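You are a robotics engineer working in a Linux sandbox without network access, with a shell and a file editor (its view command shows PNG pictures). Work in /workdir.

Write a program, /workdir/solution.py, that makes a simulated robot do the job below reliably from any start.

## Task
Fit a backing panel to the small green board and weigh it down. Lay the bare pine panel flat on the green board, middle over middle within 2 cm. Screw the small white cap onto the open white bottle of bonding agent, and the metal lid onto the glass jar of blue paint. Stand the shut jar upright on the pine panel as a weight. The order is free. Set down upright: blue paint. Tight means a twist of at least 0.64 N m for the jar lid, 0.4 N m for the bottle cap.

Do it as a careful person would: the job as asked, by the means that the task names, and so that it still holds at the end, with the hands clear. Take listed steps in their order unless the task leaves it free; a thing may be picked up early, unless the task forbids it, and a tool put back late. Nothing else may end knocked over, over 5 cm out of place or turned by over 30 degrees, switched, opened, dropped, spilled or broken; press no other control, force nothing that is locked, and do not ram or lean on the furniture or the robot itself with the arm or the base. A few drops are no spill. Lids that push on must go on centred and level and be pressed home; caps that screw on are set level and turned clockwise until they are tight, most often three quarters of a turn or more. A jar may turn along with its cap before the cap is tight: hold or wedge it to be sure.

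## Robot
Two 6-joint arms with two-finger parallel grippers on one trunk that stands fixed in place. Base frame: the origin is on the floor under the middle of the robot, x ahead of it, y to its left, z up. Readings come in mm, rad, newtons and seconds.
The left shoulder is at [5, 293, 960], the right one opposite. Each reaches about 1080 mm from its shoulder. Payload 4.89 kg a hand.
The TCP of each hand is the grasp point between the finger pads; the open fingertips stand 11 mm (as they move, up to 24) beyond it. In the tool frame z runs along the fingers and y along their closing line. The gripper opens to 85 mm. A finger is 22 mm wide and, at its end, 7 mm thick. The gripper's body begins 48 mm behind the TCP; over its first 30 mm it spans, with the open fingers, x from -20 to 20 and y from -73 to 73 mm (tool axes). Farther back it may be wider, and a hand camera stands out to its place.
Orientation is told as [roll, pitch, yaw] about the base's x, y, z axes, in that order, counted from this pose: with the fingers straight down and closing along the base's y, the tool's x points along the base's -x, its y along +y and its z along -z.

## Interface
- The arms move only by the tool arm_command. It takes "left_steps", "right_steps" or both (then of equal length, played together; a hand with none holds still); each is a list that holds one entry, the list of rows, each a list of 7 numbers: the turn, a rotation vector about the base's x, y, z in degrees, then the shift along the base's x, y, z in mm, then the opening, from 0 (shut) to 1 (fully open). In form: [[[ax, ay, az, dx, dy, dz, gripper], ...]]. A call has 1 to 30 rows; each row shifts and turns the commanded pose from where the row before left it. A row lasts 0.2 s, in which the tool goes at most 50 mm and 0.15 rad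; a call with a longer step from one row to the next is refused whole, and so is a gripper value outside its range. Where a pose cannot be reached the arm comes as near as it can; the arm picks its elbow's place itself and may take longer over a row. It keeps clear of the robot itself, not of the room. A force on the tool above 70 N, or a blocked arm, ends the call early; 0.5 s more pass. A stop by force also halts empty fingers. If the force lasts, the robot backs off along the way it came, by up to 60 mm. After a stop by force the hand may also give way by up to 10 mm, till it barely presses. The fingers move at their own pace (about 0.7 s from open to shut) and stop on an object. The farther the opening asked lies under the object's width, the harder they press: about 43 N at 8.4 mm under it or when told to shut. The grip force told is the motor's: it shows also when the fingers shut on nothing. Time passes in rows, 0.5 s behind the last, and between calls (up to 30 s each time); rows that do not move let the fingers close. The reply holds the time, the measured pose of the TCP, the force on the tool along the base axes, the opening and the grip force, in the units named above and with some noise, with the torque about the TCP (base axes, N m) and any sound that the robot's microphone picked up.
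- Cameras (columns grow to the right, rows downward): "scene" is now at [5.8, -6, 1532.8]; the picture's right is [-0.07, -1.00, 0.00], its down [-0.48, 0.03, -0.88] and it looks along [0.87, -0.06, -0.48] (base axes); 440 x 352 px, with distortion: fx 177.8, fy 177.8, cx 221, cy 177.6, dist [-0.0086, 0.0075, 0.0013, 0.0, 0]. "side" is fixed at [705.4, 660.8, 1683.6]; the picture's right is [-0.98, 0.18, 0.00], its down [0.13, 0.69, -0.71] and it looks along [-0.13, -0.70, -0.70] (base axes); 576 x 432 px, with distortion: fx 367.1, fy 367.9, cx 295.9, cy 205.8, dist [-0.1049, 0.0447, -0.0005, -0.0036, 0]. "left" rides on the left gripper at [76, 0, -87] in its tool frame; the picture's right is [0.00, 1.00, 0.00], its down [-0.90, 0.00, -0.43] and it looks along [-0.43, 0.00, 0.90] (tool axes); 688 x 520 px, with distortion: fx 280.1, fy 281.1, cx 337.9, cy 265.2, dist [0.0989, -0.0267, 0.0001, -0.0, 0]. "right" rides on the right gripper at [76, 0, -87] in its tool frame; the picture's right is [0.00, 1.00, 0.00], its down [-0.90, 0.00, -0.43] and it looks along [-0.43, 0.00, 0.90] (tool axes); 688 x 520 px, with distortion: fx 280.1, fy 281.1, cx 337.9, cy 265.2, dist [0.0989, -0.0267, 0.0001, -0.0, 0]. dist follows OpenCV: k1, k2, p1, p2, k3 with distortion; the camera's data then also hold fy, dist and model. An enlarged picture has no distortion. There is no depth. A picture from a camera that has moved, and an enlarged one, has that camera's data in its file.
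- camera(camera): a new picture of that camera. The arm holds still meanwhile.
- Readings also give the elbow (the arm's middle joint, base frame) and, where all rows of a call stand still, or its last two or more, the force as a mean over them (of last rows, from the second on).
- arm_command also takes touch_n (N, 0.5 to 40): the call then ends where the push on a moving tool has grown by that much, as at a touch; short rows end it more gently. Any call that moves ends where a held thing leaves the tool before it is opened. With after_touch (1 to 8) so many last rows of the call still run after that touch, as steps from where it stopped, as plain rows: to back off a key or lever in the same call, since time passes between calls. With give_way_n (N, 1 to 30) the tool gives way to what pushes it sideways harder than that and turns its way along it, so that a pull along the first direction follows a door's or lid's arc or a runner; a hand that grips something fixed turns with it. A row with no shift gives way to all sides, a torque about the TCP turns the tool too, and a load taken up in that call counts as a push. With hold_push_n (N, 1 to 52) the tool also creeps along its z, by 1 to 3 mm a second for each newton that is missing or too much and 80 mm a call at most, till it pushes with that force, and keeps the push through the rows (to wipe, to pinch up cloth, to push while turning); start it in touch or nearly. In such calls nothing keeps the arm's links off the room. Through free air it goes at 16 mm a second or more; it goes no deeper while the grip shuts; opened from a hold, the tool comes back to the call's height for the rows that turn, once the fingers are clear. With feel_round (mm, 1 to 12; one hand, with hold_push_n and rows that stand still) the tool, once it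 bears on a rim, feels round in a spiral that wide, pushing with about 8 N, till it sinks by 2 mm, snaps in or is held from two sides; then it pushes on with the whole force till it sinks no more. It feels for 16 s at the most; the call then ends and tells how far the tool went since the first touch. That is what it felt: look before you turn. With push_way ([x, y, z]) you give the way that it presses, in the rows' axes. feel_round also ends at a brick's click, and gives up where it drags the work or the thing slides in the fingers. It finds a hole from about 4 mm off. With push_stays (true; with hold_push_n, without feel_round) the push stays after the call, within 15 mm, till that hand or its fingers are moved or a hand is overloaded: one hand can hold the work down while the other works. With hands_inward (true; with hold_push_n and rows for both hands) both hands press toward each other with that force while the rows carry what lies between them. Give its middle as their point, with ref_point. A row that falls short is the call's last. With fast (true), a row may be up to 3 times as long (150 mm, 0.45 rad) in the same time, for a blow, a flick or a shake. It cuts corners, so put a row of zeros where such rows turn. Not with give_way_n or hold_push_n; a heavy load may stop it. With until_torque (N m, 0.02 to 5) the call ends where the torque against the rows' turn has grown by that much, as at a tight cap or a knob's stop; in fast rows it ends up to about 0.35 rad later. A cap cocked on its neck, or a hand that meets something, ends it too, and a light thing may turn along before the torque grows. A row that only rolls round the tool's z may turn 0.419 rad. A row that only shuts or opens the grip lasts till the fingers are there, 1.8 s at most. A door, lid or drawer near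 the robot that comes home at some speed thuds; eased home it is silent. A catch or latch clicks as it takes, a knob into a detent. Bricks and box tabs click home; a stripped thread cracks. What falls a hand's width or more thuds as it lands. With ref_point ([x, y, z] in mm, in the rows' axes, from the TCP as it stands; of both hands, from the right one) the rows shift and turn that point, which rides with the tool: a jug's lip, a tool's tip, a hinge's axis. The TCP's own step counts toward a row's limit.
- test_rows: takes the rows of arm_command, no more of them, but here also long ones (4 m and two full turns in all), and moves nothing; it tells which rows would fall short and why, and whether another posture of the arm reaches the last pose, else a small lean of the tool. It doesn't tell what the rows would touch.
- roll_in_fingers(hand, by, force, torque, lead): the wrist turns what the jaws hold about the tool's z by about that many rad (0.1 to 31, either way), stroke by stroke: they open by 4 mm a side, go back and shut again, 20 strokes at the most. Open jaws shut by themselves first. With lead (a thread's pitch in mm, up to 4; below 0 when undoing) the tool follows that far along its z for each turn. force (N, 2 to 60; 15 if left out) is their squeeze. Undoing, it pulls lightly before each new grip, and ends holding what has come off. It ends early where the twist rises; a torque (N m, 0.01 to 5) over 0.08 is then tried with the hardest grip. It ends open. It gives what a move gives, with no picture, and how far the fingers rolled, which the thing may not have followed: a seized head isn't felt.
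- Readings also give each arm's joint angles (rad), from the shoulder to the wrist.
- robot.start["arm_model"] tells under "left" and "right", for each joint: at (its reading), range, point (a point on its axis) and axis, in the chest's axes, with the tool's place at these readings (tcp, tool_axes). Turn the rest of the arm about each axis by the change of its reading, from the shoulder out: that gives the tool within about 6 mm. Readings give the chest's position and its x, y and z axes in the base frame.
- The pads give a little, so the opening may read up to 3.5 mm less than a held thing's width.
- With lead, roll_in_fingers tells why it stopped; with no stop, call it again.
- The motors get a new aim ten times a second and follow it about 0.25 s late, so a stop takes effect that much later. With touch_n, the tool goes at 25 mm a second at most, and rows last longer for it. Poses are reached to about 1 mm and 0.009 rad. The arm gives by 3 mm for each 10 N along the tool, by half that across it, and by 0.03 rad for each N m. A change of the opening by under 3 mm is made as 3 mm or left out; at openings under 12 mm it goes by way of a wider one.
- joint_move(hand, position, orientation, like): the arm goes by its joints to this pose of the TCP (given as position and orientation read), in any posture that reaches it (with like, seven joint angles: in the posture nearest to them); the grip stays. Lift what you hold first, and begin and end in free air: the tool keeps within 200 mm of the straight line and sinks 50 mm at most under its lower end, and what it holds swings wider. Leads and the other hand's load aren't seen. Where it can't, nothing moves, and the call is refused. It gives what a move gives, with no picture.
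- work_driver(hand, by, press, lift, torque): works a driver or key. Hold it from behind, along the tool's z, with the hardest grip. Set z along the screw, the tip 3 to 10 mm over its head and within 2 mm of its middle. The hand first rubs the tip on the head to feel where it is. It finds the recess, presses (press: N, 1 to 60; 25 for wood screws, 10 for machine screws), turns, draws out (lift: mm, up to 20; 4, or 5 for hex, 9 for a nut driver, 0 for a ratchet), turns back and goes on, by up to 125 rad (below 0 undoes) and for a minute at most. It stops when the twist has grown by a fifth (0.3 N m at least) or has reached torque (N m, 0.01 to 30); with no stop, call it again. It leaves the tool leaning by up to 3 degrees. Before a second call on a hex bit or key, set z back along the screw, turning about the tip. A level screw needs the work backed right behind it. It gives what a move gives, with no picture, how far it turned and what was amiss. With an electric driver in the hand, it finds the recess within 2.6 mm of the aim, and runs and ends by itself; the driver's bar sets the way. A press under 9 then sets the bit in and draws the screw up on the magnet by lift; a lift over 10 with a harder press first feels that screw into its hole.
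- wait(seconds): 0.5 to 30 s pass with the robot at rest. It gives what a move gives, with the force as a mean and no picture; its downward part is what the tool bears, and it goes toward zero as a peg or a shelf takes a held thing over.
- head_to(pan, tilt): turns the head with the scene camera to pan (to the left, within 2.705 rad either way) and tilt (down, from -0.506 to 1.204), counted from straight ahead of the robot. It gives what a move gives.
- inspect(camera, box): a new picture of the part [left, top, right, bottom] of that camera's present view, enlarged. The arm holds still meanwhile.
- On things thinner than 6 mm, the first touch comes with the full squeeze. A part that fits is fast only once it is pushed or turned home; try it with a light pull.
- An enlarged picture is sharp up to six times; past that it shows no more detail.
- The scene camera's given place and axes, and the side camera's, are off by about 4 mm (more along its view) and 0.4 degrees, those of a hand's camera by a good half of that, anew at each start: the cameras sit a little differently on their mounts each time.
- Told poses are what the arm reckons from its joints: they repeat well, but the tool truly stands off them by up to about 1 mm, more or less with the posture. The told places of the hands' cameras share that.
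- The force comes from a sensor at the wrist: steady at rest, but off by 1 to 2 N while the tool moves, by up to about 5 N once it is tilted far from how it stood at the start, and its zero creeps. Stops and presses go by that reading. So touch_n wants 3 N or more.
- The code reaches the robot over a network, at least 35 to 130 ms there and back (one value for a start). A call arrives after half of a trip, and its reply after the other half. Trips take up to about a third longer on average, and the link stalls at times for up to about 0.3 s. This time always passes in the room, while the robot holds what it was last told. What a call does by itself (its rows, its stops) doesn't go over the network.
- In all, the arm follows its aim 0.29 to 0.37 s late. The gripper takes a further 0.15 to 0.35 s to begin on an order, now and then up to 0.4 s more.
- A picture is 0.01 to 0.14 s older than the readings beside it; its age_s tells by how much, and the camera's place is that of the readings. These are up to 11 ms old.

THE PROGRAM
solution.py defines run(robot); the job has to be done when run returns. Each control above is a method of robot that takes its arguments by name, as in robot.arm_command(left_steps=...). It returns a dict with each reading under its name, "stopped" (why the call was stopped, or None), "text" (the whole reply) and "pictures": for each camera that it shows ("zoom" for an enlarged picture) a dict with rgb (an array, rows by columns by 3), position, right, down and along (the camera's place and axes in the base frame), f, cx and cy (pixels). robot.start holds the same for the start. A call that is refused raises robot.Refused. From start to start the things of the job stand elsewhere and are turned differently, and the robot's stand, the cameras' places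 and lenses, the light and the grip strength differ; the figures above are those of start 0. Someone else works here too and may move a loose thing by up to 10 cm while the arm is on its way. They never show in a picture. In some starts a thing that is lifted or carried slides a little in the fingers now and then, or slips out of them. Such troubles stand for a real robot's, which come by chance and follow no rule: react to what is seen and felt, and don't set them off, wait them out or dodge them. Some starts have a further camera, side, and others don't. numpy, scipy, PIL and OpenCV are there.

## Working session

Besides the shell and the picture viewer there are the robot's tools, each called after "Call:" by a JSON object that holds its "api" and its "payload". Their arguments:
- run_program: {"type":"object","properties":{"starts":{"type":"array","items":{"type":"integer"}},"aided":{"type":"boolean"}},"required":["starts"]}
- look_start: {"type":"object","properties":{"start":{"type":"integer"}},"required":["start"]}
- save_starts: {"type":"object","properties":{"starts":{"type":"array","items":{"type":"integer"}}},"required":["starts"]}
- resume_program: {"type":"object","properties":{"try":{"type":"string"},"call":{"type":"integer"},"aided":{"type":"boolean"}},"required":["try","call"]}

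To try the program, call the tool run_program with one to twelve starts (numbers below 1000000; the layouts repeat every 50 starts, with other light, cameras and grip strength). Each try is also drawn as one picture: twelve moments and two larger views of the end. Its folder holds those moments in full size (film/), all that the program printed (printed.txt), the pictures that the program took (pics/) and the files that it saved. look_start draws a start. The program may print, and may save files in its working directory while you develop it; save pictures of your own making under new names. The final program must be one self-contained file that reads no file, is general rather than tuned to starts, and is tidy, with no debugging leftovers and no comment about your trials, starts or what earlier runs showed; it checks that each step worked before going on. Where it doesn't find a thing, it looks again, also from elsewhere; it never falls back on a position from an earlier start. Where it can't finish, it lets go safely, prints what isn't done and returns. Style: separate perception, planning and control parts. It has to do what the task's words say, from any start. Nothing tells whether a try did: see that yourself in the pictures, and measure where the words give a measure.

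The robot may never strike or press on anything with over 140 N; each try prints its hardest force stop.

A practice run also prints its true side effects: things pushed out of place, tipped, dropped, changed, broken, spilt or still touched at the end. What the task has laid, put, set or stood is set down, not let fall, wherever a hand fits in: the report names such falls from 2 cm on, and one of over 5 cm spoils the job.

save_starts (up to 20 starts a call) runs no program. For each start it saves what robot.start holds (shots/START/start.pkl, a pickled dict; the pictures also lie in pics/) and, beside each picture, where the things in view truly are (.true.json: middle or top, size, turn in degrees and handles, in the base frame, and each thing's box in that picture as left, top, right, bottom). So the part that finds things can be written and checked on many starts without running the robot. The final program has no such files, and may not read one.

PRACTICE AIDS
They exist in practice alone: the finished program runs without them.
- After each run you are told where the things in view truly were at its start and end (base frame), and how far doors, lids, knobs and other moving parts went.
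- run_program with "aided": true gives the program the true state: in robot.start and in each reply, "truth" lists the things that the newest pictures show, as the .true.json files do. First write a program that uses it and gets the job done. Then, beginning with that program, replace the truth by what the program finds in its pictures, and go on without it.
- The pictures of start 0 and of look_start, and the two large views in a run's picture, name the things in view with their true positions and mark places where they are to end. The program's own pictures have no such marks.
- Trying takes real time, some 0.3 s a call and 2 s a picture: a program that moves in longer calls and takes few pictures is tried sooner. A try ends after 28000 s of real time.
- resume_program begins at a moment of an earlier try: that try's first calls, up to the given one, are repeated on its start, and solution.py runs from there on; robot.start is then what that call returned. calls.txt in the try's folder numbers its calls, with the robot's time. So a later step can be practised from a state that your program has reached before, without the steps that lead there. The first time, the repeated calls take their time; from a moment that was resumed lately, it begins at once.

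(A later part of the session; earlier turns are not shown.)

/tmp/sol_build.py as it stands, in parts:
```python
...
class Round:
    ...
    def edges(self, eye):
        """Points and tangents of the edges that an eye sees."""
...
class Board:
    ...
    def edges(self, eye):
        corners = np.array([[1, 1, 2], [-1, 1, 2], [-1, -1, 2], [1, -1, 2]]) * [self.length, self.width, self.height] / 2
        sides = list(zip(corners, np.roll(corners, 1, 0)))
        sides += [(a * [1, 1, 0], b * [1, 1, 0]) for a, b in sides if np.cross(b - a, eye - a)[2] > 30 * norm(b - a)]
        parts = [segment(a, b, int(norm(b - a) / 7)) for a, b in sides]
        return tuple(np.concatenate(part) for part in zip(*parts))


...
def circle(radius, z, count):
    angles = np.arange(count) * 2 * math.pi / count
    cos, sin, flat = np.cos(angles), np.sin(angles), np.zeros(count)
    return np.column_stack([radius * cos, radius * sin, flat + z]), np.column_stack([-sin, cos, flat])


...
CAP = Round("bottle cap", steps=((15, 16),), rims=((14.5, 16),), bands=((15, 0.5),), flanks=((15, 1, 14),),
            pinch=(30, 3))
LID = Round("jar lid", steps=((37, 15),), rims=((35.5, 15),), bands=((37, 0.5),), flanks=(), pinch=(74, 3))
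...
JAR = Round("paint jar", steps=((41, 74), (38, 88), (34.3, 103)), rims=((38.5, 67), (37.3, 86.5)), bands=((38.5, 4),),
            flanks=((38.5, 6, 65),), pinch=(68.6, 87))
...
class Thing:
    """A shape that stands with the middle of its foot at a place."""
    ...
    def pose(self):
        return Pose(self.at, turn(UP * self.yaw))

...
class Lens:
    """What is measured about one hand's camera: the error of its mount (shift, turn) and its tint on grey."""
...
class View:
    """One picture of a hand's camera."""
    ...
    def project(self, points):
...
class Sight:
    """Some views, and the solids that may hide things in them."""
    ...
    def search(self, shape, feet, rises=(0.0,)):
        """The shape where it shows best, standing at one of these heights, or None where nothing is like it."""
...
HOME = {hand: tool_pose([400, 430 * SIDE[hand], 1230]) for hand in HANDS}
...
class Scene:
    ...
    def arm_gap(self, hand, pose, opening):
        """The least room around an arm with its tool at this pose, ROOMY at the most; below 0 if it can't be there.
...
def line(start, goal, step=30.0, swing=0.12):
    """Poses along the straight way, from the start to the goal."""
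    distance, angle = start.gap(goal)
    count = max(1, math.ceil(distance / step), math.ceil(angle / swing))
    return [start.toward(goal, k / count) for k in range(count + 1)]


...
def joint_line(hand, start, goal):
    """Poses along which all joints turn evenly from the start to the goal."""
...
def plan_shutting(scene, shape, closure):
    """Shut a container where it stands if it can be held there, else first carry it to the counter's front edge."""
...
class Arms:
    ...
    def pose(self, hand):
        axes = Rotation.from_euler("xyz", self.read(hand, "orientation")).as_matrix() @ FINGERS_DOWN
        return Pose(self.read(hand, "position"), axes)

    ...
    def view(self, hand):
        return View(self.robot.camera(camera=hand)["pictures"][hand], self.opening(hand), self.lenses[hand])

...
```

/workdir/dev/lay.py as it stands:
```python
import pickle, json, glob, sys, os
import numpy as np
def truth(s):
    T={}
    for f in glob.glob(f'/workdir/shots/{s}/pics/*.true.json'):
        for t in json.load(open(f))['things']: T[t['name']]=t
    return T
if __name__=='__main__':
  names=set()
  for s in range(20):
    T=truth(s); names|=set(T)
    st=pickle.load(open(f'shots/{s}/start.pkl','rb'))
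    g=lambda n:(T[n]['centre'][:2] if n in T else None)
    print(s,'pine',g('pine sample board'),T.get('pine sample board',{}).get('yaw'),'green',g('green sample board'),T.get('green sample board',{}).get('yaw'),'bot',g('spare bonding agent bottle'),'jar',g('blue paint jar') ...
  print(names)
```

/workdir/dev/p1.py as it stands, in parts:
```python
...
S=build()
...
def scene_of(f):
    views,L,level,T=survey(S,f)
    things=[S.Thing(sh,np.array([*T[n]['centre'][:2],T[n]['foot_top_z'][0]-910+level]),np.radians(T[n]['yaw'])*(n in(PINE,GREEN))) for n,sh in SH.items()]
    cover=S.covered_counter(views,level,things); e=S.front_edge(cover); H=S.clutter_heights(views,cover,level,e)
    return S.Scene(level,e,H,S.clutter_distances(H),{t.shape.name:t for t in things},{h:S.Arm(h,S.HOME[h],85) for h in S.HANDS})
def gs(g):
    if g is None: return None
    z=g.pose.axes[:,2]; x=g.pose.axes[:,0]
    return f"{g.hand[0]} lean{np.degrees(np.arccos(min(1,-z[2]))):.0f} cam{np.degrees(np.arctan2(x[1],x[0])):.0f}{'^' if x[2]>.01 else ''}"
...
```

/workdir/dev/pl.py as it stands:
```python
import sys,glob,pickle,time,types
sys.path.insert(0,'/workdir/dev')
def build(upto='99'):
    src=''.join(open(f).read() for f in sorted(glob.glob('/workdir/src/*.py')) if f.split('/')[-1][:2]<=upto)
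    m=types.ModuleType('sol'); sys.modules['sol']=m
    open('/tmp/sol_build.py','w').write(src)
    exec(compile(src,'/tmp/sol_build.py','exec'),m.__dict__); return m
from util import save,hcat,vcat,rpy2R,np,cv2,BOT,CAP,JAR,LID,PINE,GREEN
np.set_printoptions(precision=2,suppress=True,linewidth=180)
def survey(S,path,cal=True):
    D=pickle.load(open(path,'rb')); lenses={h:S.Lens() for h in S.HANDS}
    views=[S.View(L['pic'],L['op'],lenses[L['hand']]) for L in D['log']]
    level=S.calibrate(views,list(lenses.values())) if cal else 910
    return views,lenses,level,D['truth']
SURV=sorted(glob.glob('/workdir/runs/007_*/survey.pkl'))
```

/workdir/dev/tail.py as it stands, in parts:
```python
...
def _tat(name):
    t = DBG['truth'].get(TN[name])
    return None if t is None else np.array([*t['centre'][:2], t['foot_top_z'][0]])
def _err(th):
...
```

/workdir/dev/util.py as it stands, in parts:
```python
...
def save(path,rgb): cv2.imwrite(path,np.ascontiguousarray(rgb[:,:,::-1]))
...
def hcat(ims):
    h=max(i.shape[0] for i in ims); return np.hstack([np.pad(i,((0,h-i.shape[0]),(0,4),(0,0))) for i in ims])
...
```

Call:
{"api": "run_program", "payload": {"starts": [0], "aided": true}}

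```text
start 0: the program ran to its end; ended at 748 s after 333 calls; force stops 0; side effects: none; picture: runs/009_start0/film.png
truly, at the start (base frame, mm): pine sample board middle [670.0, -250.0, 994.0], turned 180.0 degrees; green sample board middle [666.0, 279.0, 919.0], turned -21.0 degrees; spare bonding agent bottle middle [761.0, -49.0, 976.0], turned -41.0 degrees; blue paint jar middle [862.0, 124.0, 961.0], turned 179.0 degrees
truly, at the end (base frame, mm): pine sample board middle [677.0, 313.0, 933.0], turned 160.0 degrees; green sample board middle [697.0, 235.0, 919.0], turned -21.0 degrees; spare bonding agent bottle middle [761.0, -49.0, 976.0], turned -41.0 degrees; blue paint jar middle [862.0, 124.0, 961.0], turned 179.0 degrees; sponge middle [660.0, 422.0, 926.0]; wax polish tin lid middle [670.0, -250.0, 983.0], turned 180.0 degrees; wax polish tin middle [670.0, -250.0, 945.0], turned 180.0 degrees
truly, parts that move: desk fan vanes turns from 0 (shut) to 180 (open) degrees: 0 at the start, 0 to 0 on the way, 0 at the end; desk fan speed dial turns from 0 (shut) to 120 (open) degrees: 0 at the start, 0 to 0 on the way, 0 at the end; cleaner spray bottle trigger turns from 0 (shut) to 20 (open) degrees: -0 at the start, -0 to -0 on the way, -0 at the end; top right counter drawer slides from 0 (shut) to 475 (open) mm: 0 at the start, 0 to 0 on the way, 0 at the end; second right counter drawer slides from 0 (shut) to 475 (open) mm: 0 at the start, 0 to 0 on the way, 0 at the end
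 op85.2 g0.0 q-2.20   
   #309 t694 r30 [653.5, 248.4, 1027.6] F[0.2, -0.7, -0.4] M0.01 op85.2 g0.0 q-0.55   
   #310 t695 r1 [653.7, 248.1, 1027.7] F[0.2, -0.8, -0.3] M0.02 op85.2 g0.0 q-0.55   
  track pine panel moved [-1.69 -7.77 -0.11] support 0.34 err [-2.52 -9.76  8.95] dyaw 3.7 TILT 18
   #313 t700 l19 [400.1, 430.2, 1229.8] F[-1.8, 0.5, -0.5] M-0.02 op85.2 g0.1 q-0.44   
   #314 t706 r30 [400.5, -429.9, 1229.5] F[0.8, -0.2, 0.5] M0.0 op85.2 g0.1 q-0.43   
   #315 t708 r1 [400.4, -429.9, 1229.5] F[0.6, -0.4, 0.7] M0.01 op85.2 g0.0 q-0.43   
Trouble: the pine panel is not where it was expected
   #316 t709 l6 [599.4, 339.8, 1230.0] F[-1.8, -0.9, -0.7] M0.04 op85.2 g0.1 q-0.11 r6 [599.2, -339.3, 1230.3] F[0.6, -0.5, -0.8] M0.01 op85.2 g0.1 q-0.11   
   #319 t711 l6 [620.0, 135.3, 1230.0] F[-3.0, -0.1, -0.3] M0.01 op85.2 g0.1 q0.28 r6 [620.3, -134.8, 1229.7] F[0.6, -0.4, -1.0] M0.0 op85.2 g0.0 q0.28   
   #322 t715 l13 [719.6, 230.1, 1150.0] F[-2.1, 0.9, -0.1] M-0.02 op85.2 g0.0 q-1.32 r13 [720.2, -230.1, 1150.7] F[0.4, 0.0, 0.2] M0.0 op85.2 g0.1 q-1.31   
SURVEY #324 t715 level 910.2 cpu 3.9  
  bottle [760.84 -50.14 910.96] 0.78 err [-0.16 -1.14  0.96]
  paint jar [862.53 125.03 910.33] 0.58 err [0.53 1.03 0.33]
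  pine panel [676.47 310.95 919.  ] 0.69 err [-0.53 -2.05  9.  ] dyaw -0.0 TILT 18
  green board [696.25 234.33 910.28] 0.51 err [-0.75 -0.67  0.28] dyaw -0.4
  bottle cap [650.03 -51.3  910.2 ] 0.79 err [ 0.03 -1.3   0.2 ]
  jar lid [629.08 149.1  910.36] 0.83 err [-0.92 -0.9   0.36]
   #325 t722 l13 [400.3, 429.7, 1230.7] F[-2.0, 0.5, -0.7] M-0.02 op85.2 g0.1 q-0.44 r13 [399.3, -430.1, 1230.0] F[0.9, -0.3, 0.2] M0.0 op85.2 g0.1 q-0.44   
STEP lay [28. 20.]
   #326 t728 l20 [699.6, 374.8, 1024.9] F[-3.5, 1.4, -2.2] M0.2 op85.2 g0.1 q-2.27   
   #327 t734 r30 [653.8, 247.4, 1027.8] F[0.7, -0.5, 0.1] M0.02 op85.2 g0.0 q-0.55   
   #328 t735 r1 [653.8, 247.5, 1027.6] F[0.4, -0.3, -0.3] M0.01 op85.2 g0.1 q-0.55   
  track pine panel moved [-2.58  2.84 -0.04] support 0.32 err [-3.12  0.79  8.96] dyaw 0.2 TILT 18
   #331 t740 l20 [400.5, 429.8, 1229.9] F[-2.2, 0.5, -0.2] M-0.02 op85.2 g0.0 q-0.43   
   #332 t747 r30 [399.7, -430.1, 1229.6] F[0.4, -0.1, 0.3] M0.01 op85.2 g0.0 q-0.44   
   #333 t748 r1 [399.9, -430.2, 1229.6] F[0.6, -0.3, 0.3] M0.01 op85.2 g0.0 q-0.44   
Trouble: the pine panel is not where it was expected
Not done: lay the panel on the green board; shut the paint jar; stand the jar on the panel; shut the bottle
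END t 748.0 cpu 91
```

```bash
cd /workdir/dev; cat > p4.py <<'EOF'
from p1 import *
for f in SURV:
    if not any(k in f for k in ('start57','start61')): continue
    sc=scene_of(f); p=S.plan_shutting(sc,S.JAR,S.LID); g=p.grip; print(gs(g),p.thing.at,p.goal)
    start,goal=S.HOME[g.hand],g.pose+g.back
    for height in (0,170,220,280):
        hs,hg=(pose+S.UP*max(0,sc.level+height-pose.at[2]) for pose in (start,goal))
        poses=S.line(start,hs)[:-1]+S.joint_line(g.hand,hs,hg)+S.line(hg,goal)[1:]
        print(height,[int(sc.arm_gap(g.hand,q,85)) for q in poses]); print([q.at.astype(int).tolist() for q in poses[::3]])
EOF
python p4.py
```

```text
l lean30 cam150 [928.     5.   911.25] [ 612.   -165.    911.25]
0 [25, 25, 25, 25, 25, 25, 25, 25, 25, 25, 25, 25, 25, 20, 3, -7, -23, -31, -22, -4, 16, 25, 25]
[[400, 430, 1230], [461, 426, 1239], [556, 405, 1243], [649, 364, 1235], [735, 303, 1213], [808, 223, 1179], [862, 129, 1134], [894, 24, 1078]]
170 [25, 25, 25, 25, 25, 25, 25, 25, 25, 25, 25, 25, 25, 20, 3, -7, -23, -32, -24, -6, 14, 25, 25]
[[400, 430, 1230], [461, 426, 1239], [556, 405, 1244], [649, 364, 1236], [735, 303, 1214], [808, 223, 1181], [862, 129, 1136], [894, 24, 1081]]
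220 [25, 25, 25, 25, 25, 25, 25, 25, 25, 25, 25, 25, 25, 20, 2, -15, -31, -35, -47, -51, -32, -12, 13, 25]
[[400, 430, 1230], [460, 426, 1245], [554, 404, 1257], [646, 363, 1256], [732, 302, 1243], [805, 223, 1216], [861, 129, 1179], [894, 24, 1131]]
280 [25, 25, 25, 25, 25, 25, 25, 25, 25, 25, 25, 20, -1, -18, -20, -33, -48, -61, -58, -66, -71, -44, -16, 11, 25]
[[400, 430, 1230], [463, 425, 1255], [563, 402, 1279], [662, 356, 1288], [751, 289, 1280], [824, 201, 1258], [875, 98, 1221], [894, 24, 1163], [894, 24, 1078]]
l lean30 cam165 [919.   110.   910.36] [610.5   90.   910.36]
0 [25, 25, 25, 25, 25, 25, 25, 25, 25, 25, 25, 25, 25, 25, 25, 12, 1, 0, 7, 22, 25, 25]
[[400, 430, 1230], [459, 429, 1233], [550, 414, 1230], [640, 381, 1217], [724, 330, 1192], [796, 262, 1157], [853, 180, 1112], [881, 120, 1078]]
170 [25, 25, 25, 25, 25, 25, 25, 25, 25, 25, 25, 25, 25, 25, 25, 12, 1, -1, 5, 20, 25, 25]
[[400, 430, 1230], [459, 429, 1234], [550, 414, 1231], [640, 381, 1218], [724, 330, 1193], [796, 262, 1159], [853, 180, 1114], [881, 120, 1078]]
220 [25, 25, 25, 25, 25, 25, 25, 25, 25, 25, 25, 25, 25, 15, 0, -9, -22, -22, -9, 15, 25]
[[400, 430, 1230], [464, 428, 1239], [564, 408, 1243], [662, 366, 1234], [752, 302, 1211], [827, 219, 1176], [881, 120, 1130]]
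280 [25, 25, 25, 25, 25, 25, 25, 25, 25, 25, 25, 25, 13, 10, -3, -22, -37, -36, -46, -38, -13, 13, 25]
[[400, 430, 1230], [463, 428, 1246], [562, 408, 1261], [659, 366, 1263], [749, 302, 1251], [825, 219, 1226], [881, 120, 1190], [881, 120, 1106]]
```

```bash
cd /workdir/runs/009_start0; head -90 printed.txt | cut -c1-260
```

```text
   #1 t2 l9 [599.3, 340.0, 1229.6] F[-0.5, -1.5, -0.7] M0.09 op85.2 g0.1 q-0.12 r9 [599.4, -339.7, 1230.1] F[0.3, 0.2, -0.9] M0.0 op85.2 g0.1 q-0.12   
   #4 t5 l6 [620.2, 135.3, 1229.8] F[-0.6, -0.9, -0.3] M0.05 op85.2 g0.1 q0.28 r6 [620.5, -135.3, 1230.0] F[0.2, 0.0, -1.0] M0.01 op85.2 g0.0 q0.28   
   #7 t8 l13 [719.8, 229.9, 1149.8] F[-0.7, -0.1, 0.6] M0.01 op85.2 g0.0 q-1.31 r13 [719.5, -230.4, 1149.9] F[0.1, 0.3, 0.4] M0.0 op85.2 g0.1 q-1.31   
SURVEY #9 t8 level 910.2 cpu 3.6  
  bottle [761.06 -50.21 910.6 ] 0.78 err [ 0.06 -1.21  0.6 ]
  paint jar [862.82 124.88 910.14] 0.59 err [0.82 0.88 0.14]
  pine panel [ 670.63 -251.46  985.09] 0.83 err [ 0.63 -1.46  0.09] dyaw 0.0
  green board [665.37 277.9  910.11] 0.73 err [-0.63 -1.1   0.11] dyaw -0.1
  bottle cap [650.2  -51.31 909.71] 0.79 err [ 0.2  -1.31 -0.29]
  jar lid [629.21 149.09 910.18] 0.83 err [-0.79 -0.91  0.18]
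   #10 t16 l13 [400.0, 430.5, 1230.9] F[-0.5, 0.1, 0.1] M0.0 op85.2 g0.0 q-0.44 r13 [400.1, -428.8, 1230.0] F[0.4, 0.0, 0.1] M0.01 op85.2 g0.1 q-0.44   
STEP lay [20. 20.]
   #11 t23 l27 [670.2, -184.7, 1093.2] F[-1.5, 1.0, -1.6] M0.05 op85.2 g0.0 q-1.00   
   #12 t27 r16 [671.3, -318.8, 1093.7] F[-0.1, -0.2, -0.1] M-0.02 op85.2 g0.0 q-1.77   
  track pine panel moved [-0.71  0.08  0.42] support 0.79 err [-0.08 -1.39  0.51] dyaw 0.2
   #15 t28 l2 [670.2, -185.0, 1094.1] F[-1.1, 0.5, -1.9] M0.03 op85.2 g0.1 q-1.00 r2 [669.9, -317.8, 1094.6] F[0.0, -0.1, -0.2] M-0.01 op85.2 g0.0 q-1.77   
   #16 t33 l20 [669.9, -185.3, 1004.2] F[-1.3, 0.7, -1.7] M0.04 op85.2 g0.0 q-1.00 r20 [670.0, -317.5, 1004.1] F[0.2, -0.1, 0.3] M0.01 op85.2 g0.0 q-1.78 {'touch_n': 8}  
   #17 t34 l2 [669.9, -185.1, 1004.2] F[-1.8, 0.5, -2.1] M0.07 op85.2 g0.1 q-0.99 r2 [670.0, -318.5, 1003.2] F[0.3, 0.1, 0.5] M0.0 op85.2 g0.0 q-1.77   
   #18 t35 l2 [669.9, -184.2, 1004.2] F[-1.6, 0.4, -2.0] M0.07 op85.2 g0.1 q-1.00 r2 [670.1, -317.2, 1004.4] F[0.2, -0.3, -0.1] M0.0 op85.2 g0.1 q-1.77   
   #19 t36 l2 [669.8, -185.5, 1004.0] F[-1.4, 0.6, -1.6] M0.05 op85.2 g0.0 q-1.00 r2 [669.9, -318.6, 1004.3] F[0.2, -0.2, 0.0] M0.0 op85.2 g0.0 q-1.77   
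   #20 t37 l0 [669.8, -185.5, 1004.0] F[-1.3, 0.6, -1.5] M0.04 op85.2 g0.1 q-1.00 r0 [669.9, -318.6, 1004.2] F[0.1, -0.2, 0.1] M-0.01 op85.2 g0.1 q-1.77 {'seconds': 0.5}  
   #21 t39 l6 [669.4, -192.2, 1004.1] F[-1.9, 1.1, -1.5] M0.07 op85.2 g0.4 q-0.99 r6 [670.5, -310.2, 1004.3] F[0.3, -0.3, 0.0] M0.01 op85.2 g0.0 q-1.76   
   #22 t41 l5 [669.7, -192.4, 1004.1] F[-2.1, 6.0, -1.5] M-0.01 op85.2 g0.3 q-0.99 r5 [670.7, -309.9, 1004.4] F[0.3, -5.3, -0.3] M0.08 op85.2 g0.8 q-1.76   
   #23 t43 l5 [669.8, -192.7, 1004.1] F[-3.4, 9.5, -1.4] M-0.1 op85.2 g0.3 q-0.99 r5 [670.4, -310.0, 1004.6] F[1.5, -9.0, -0.4] M0.02 op85.2 g0.3 q-1.75   
   #24 t49 l30 [685.1, 307.3, 1006.7] F[1.0, 8.6, -2.4] M0.11 op85.2 g0.5 q-2.10 r30 [646.8, 197.5, 1006.6] F[-2.7, -8.2, -2.0] M-0.03 op85.2 g0.3 q-0.60   
      truth: mple board [670.0, -251.0, 995.0] -> [666.0, 252.0, 997.0] tilt 1
      truth: mple board [666.0, 279.0, 919.0] -> [697.0, 235.0, 919.0] tilt 0
   #25 t51 l4 [685.7, 332.7, 1008.0] F[1.5, 9.1, -1.7] M0.0 op85.2 g0.4 q-2.15 r4 [645.1, 223.5, 1006.7] F[-2.2, -8.5, -1.3] M-0.03 op85.2 g0.7 q-0.55   
      truth: mple board [666.0, 252.0, 997.0] -> [666.0, 278.0, 997.0] tilt 1
  track pine panel moved [-4.13 -0.23  0.16] support 0.77 err [-3.76 -0.33  2.27] dyaw 0.4
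  track green board moved [-11.59 -12.63  -0.05] support 0.12 err [-43.22  30.26   0.06] dyaw 0.8
   #28 t56 l21 [399.1, 427.6, 1229.9] F[-0.1, -0.7, 0.1] M-0.01 op85.2 g0.2 q-0.44   
      truth: mple board [665.0, 278.0, 997.0] -> [677.0, 313.0, 933.0] tilt 18
   #29 t63 r30 [400.5, -429.0, 1229.4] F[0.4, 0.2, 0.2] M0.01 op85.2 g0.0 q-0.43   
Trouble: the green board is not where it was expected
   #30 t65 l6 [599.7, 339.5, 1229.2] F[-1.2, -0.9, 0.0] M0.07 op85.2 g0.1 q-0.11 r6 [600.3, -340.2, 1229.8] F[0.2, 0.1, -1.0] M-0.01 op85.2 g0.0 q-0.10   
   #33 t67 l6 [620.2, 135.3, 1230.3] F[-1.3, -0.6, -0.4] M0.04 op85.2 g0.1 q0.28 r6 [619.4, -135.1, 1230.5] F[0.5, 0.0, -1.1] M0.0 op85.2 g0.0 q0.28   
   #36 t71 l13 [720.1, 230.2, 1150.4] F[-0.5, -0.2, 1.2] M0.02 op85.2 g0.0 q-1.31 r13 [720.7, -230.9, 1150.2] F[0.3, -0.3, -0.1] M-0.01 op85.2 g0.1 q-1.32   
SURVEY #38 t71 level 910.2 cpu 4.3  
  bottle [760.78 -50.13 910.95] 0.78 err [-0.22 -1.13  0.95]
  paint jar [862.34 125.01 910.27] 0.58 err [0.34 1.01 0.27]
  pine panel [676.36 310.84 919.27] 0.68 err [-0.64 -2.16  9.27] dyaw -0.0 TILT 18
  green board [696.3  234.24 910.34] 0.50 err [-0.7  -0.76  0.34] dyaw -0.4
  bottle cap [650.01 -51.38 910.25] 0.79 err [ 0.01 -1.38  0.25]
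  jar lid [629.27 149.06 910.37] 0.83 err [-0.73 -0.94  0.37]
   #39 t78 l13 [399.5, 429.6, 1230.0] F[-1.0, 0.5, 0.1] M-0.02 op85.2 g0.1 q-0.43 r13 [399.6, -429.4, 1230.1] F[0.2, 0.1, -0.2] M0.02 op85.2 g0.1 q-0.43   
STEP lay [20. 12.]
   #40 t83 l19 [699.1, 373.9, 1027.4] F[-2.2, 1.3, -1.7] M0.08 op85.2 g0.0 q-2.20   
   #41 t90 r30 [654.1, 249.2, 1029.2] F[-0.1, 0.0, -0.1] M-0.01 op85.2 g0.0 q-0.55   
  track pine panel moved [-1.59 -7.33 -0.13] support 0.33 err [-2.22 -9.49  9.14] dyaw 4.1 TILT 18
   #44 t95 l19 [400.0, 429.6, 1229.9] F[-0.7, 0.5, 0.3] M-0.01 op85.2 g0.1 q-0.44   
   #45 t102 r30 [399.8, -430.2, 1229.8] F[0.6, -0.1, 0.0] M0.0 op85.2 g0.0 q-0.44   
Trouble: the pine panel is not where it was expected
   #46 t104 l6 [600.4, 339.7, 1229.3] F[-1.0, -1.1, -0.2] M0.08 op85.2 g0.0 q-0.11 r6 [599.4, -339.6, 1230.1] F[0.2, -0.4, -0.6] M0.01 op85.2 g0.0 q-0.12   
   #49 t106 l6 [619.8, 135.5, 1230.1] F[-1.4, -1.5, 0.7] M0.07 op85.2 g0.1 q0.28 r6 [620.3, -135.1, 1229.8] F[0.5, -0.1, -0.7] M-0.01 op85.2 g0.0 q0.28   
   #52 t109 l13 [720.2, 230.7, 1149.6] F[-1.1, -0.1, 0.1] M-0.01 op85.2 g0.0 q-1.31 r13 [719.8, -230.1, 1150.3] F[0.5, -0.3, -0.3] M0.0 op85.2 g0.1 q-1.31   
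SURVEY #54 t109 level 910.2 cpu 3.9  
  bottle [760.83 -50.05 910.68] 0.78 err [-0.17 -1.05  0.68]
  paint jar [862.47 125.02 910.2 ] 0.58 err [0.47 1.02 0.2 ]
  pine panel [675.62 311.26 919.51] 0.69 err [-1.38 -1.74  9.51] dyaw -0.0 TILT 18
  green board [695.86 234.61 910.31] 0.50 err [-1.14 -0.39  0.31] dyaw -0.4
  bottle cap [649.98 -51.16 910.01] 0.79 err [-0.02 -1.16  0.01]
  jar lid [628.88 149.22 910.35] 0.84 err [-1.12 -0.78  0.35]
   #55 t116 l13 [399.3, 429.1, 1230.4] F[-0.4, 0.6, 0.3] M-0.01 op85.2 g0.2 q-0.44 r13 [400.0, -430.7, 1229.7] F[0.0, 0.0, 0.0] M-0.01 op85.2 g0.1 q-0.44   
STEP lay [20. 20.]
   #56 t122 l19 [698.9, 374.0, 1027.7] F[-2.3, 1.2, -1.3] M0.09 op85.2 g0.0 q-2.20   
   #57 t128 r30 [653.0, 249.0, 1027.9] F[0.0, -0.3, -0.8] M0.0 op85.2 g0.0 q-0.55   
   #58 t129 r1 [653.0, 249.0, 1027.9] F[-0.1, -0.2, -0.9] M-0.01 op85.2 g0.0 q-0.55   
  track pine panel moved [-0.72 -8.12 -0.16] support 0.32 err [-2.1  -9.86  9.36] dyaw 4.6 TILT 18
   #61 t134 l19 [399.7, 429.7, 1230.0] F[-0.1, 0.0, 0.1] M0.01 op85.2 g0.0 q-0.44   
   #62 t141 r30 [400.3, -430.1, 1229.9] F[0.4, -0.2, -0.3] M0.0 op85.2 g0.1 q-0.44   
   #63 t142 r1 [400.3, -429.9, 1230.0] F[0.2, -0.1, 0.1] M0.01 op85.2 g0.0 q-0.44   
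Trouble: the pine panel is not where it was expected
   #64 t144 l6 [599.4, 339.9, 1230.4] F[-1.2, -1.5, -0.1] M0.1 op85.2 g0.1 q-0.11 r6 [599.9, -340.2, 1230.1] F[-0.1, 0.0, -1.3] M-0.01 op85.2 g0.0 q-0.11   
   #67 t146 l6 [620.6, 134.7, 1229.3] F[-1.3, -1.2, -0.6] M0.05 op85.2 g0.1 q0.28 r6 [619.5, -135.4, 1229.8] F[0.5, -0.2, -1.3] M0.0 op85.2 g0.0 q0.28   
   #70 t149 l13 [719.5, 230.5, 1150.4] F[-1.4, -0.1, -0.4] M-0.01 op85.2 g0.0 q-1.32 r13 [720.3, -230.6, 1149.9] F[-0.1, -0.2, -0.1] M0.0 op85.2 g0.1 q-1.31   
SURVEY #72 t149 level 910.2 cpu 4.1  
  bottle [760.88 -50.1  910.72] 0.78 err [-0.12 -1.1   0.72]
  paint jar [862.51 124.97 910.24] 0.58 err [0.51 0.97 0.24]
  pine panel [675.99 311.02 919.3 ] 0.69 err [-1.01 -1.98  9.3 ] dyaw -0.1 TILT 18
  green board [696.13 234.44 910.34] 0.51 err [-0.87 -0.56  0.34] dyaw -0.4
  bottle cap [650.01 -51.33 910.02] 0.79 err [ 0.01 -1.33  0.02]
  jar lid [629.22 148.96 910.28] 0.83 err [-0.78 -1.04  0.28]
   #73 t157 l13 [400.3, 428.8, 1229.3] F[-0.6, -0.3, 0.0] M-0.02 op85.2 g0.0 q-0.43 r13 [399.6, -429.1, 1230.1] F[0.5, 0.2, 0.1] M0.0 op85.2 g0.0 q-0.43   
STEP lay [20. 20.]
   #74 t162 l19 [699.2, 374.2, 1028.4] F[-2.7, 0.9, -1.4] M0.11 op85.2 g0.0 q-2.20   
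   #75 t168 r30 [653.4, 248.0, 1028.5] F[0.6, -0.4, -0.6] M0.01 op85.2 g0.0 q-0.55   
   #76 t169 r1 [653.5, 247.9, 1028.5] F[0.6, -0.3, -0.8] M0.03 op85.2 g0.0 q-0.55   
  track pine panel moved [-1.19 -8.49 -0.3 ] support 0.32 err [ -2.2  -10.47   9.01] dyaw 4.0 TILT 18
   #79 t174 l19 [400.0, 430.0, 1230.1] F[-1.4, -0.3, -0.5] M0.0 op85.2 g0.1 q-0.43   
```

View /workdir/runs/009_start0/film.png

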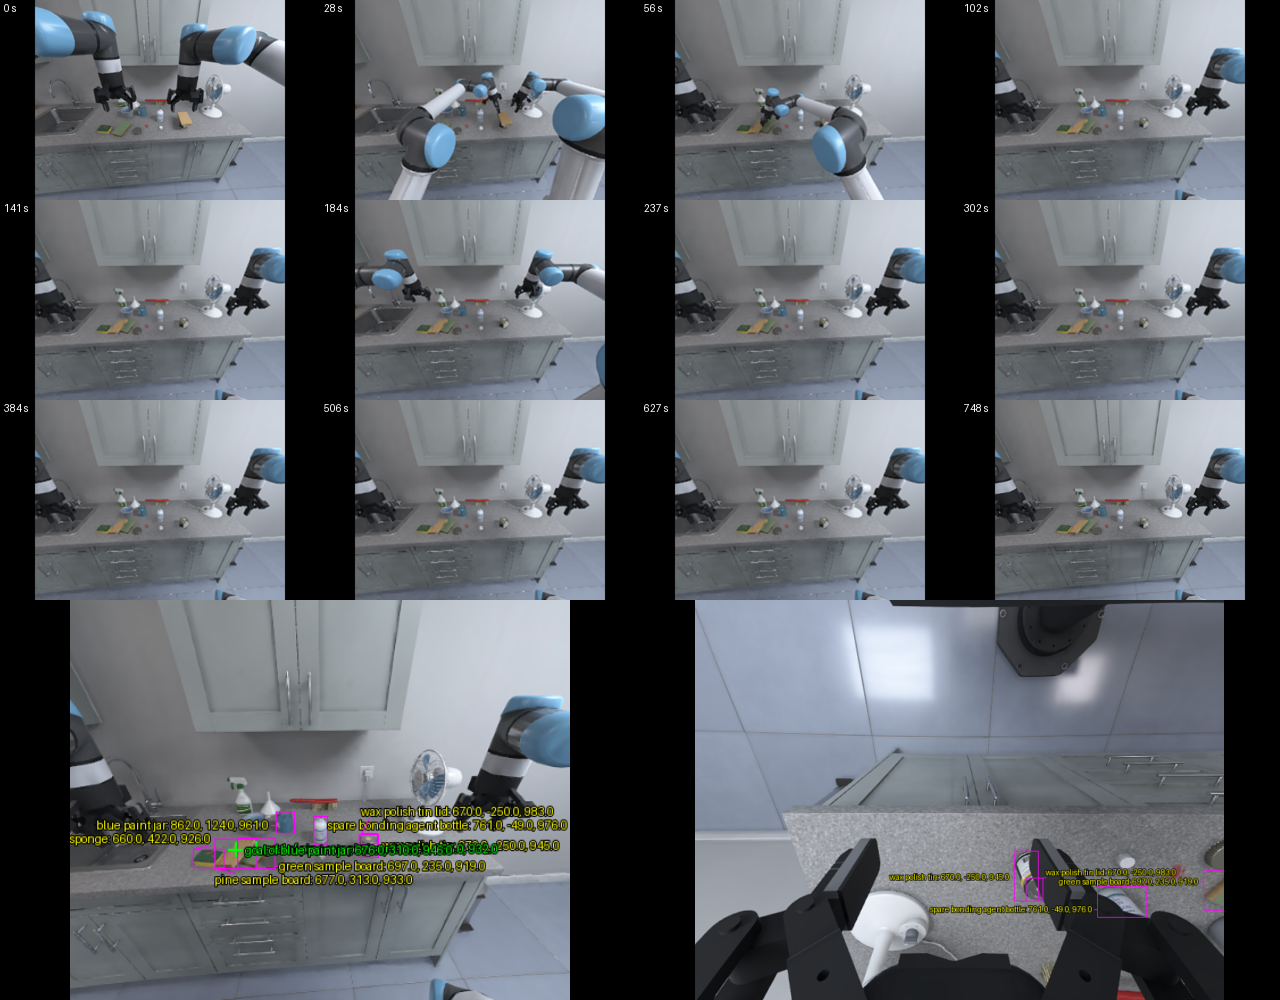

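```bash
cd /workdir/dev; cat > lk.py <<'EOF'
from pl import *
S=build('31')
from dataclasses import replace
TN = {'pine panel': PINE, 'green board': GREEN, 'bottle': BOT,'paint jar': JAR, 'jar lid': LID, 'bottle cap': CAP}
def load(path):
    D=pickle.load(open(path,'rb')); views=[]
    for L,(e,t) in zip(D['log'],D['lens']):
        lens=S.Lens(); lens.error,lens.tint=e,t
        views.append(S.View(L['pic'],L['op'],lens))
    return views,D
def true_thing(D,shape):
    T=D['truth'][TN[shape.name]]
    return S.Thing(shape,np.array([*T['centre'][:2],T['foot_top_z'][0]]),np.radians(T['yaw'])*isinstance(shape,S.Board))
def draw(view,things,solids=(),z=1,cols=((255,0,0),(0,255,0),(0,255,255),(255,255,0))):
    im=cv2.resize((255*(view.rgb/255)**.8).astype(np.uint8),None,fx=z,fy=z,interpolation=cv2.INTER_CUBIC)
    for t,c in zip(things,cols):
        for v,p,tg in S.Sight([view],[s for s in solids if s.shape.name!=t.shape.name]).edges(t):
            for u in v.project(p): cv2.circle(im,tuple(np.rint((u+.5)*z-.5).astype(int)),1,c,-1)
    return im
def crop(view,im,P,half,z):
    u=(view.project(np.array(P,float))*z).astype(int); h=int(half*z)
    im=np.pad(im,((h,h),(h,h),(0,0))); u=np.clip(u,0,None)
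    return im[u[1]:u[1]+2*h,u[0]:u[0]+2*h]
EOF
python - <<'EOF'
import sys; sys.path.insert(0,'/workdir/dev')
from lk import *
views,D=load('/workdir/runs/009_start0/027_look.pkl')
P=true_thing(D,S.PANEL); G=true_thing(D,S.BOARD)
print(D['truth'][PINE])
save('/workdir/view/a.png',hcat([draw(v,[P,G],[P]) for v in views]))
print(S.Sight(views,[P]).search(S.BOARD,[910.2]),G)
EOF
```

```text
{'name': 'pine sample board', 'centre': [665.0, 278.0, 997.0], 'size': [160.0, 89.0, 19.0], 'yaw': 159.0, 'tilt': 1, 'foot_top_z': [987.0, 1008.0]}
Thing(shape=Board(name='green board', length=160.0, width=89.0, height=19.0), at=array([697.46, 234.3 , 911.51]), yaw=np.float64(-0.37360307682630983)) Thing(shape=Board(name='green board', length=160.0, width=89.0, height=19.0), at=array([697., 235., 910.]), yaw=np.float64(-0.3665191429188092))
```

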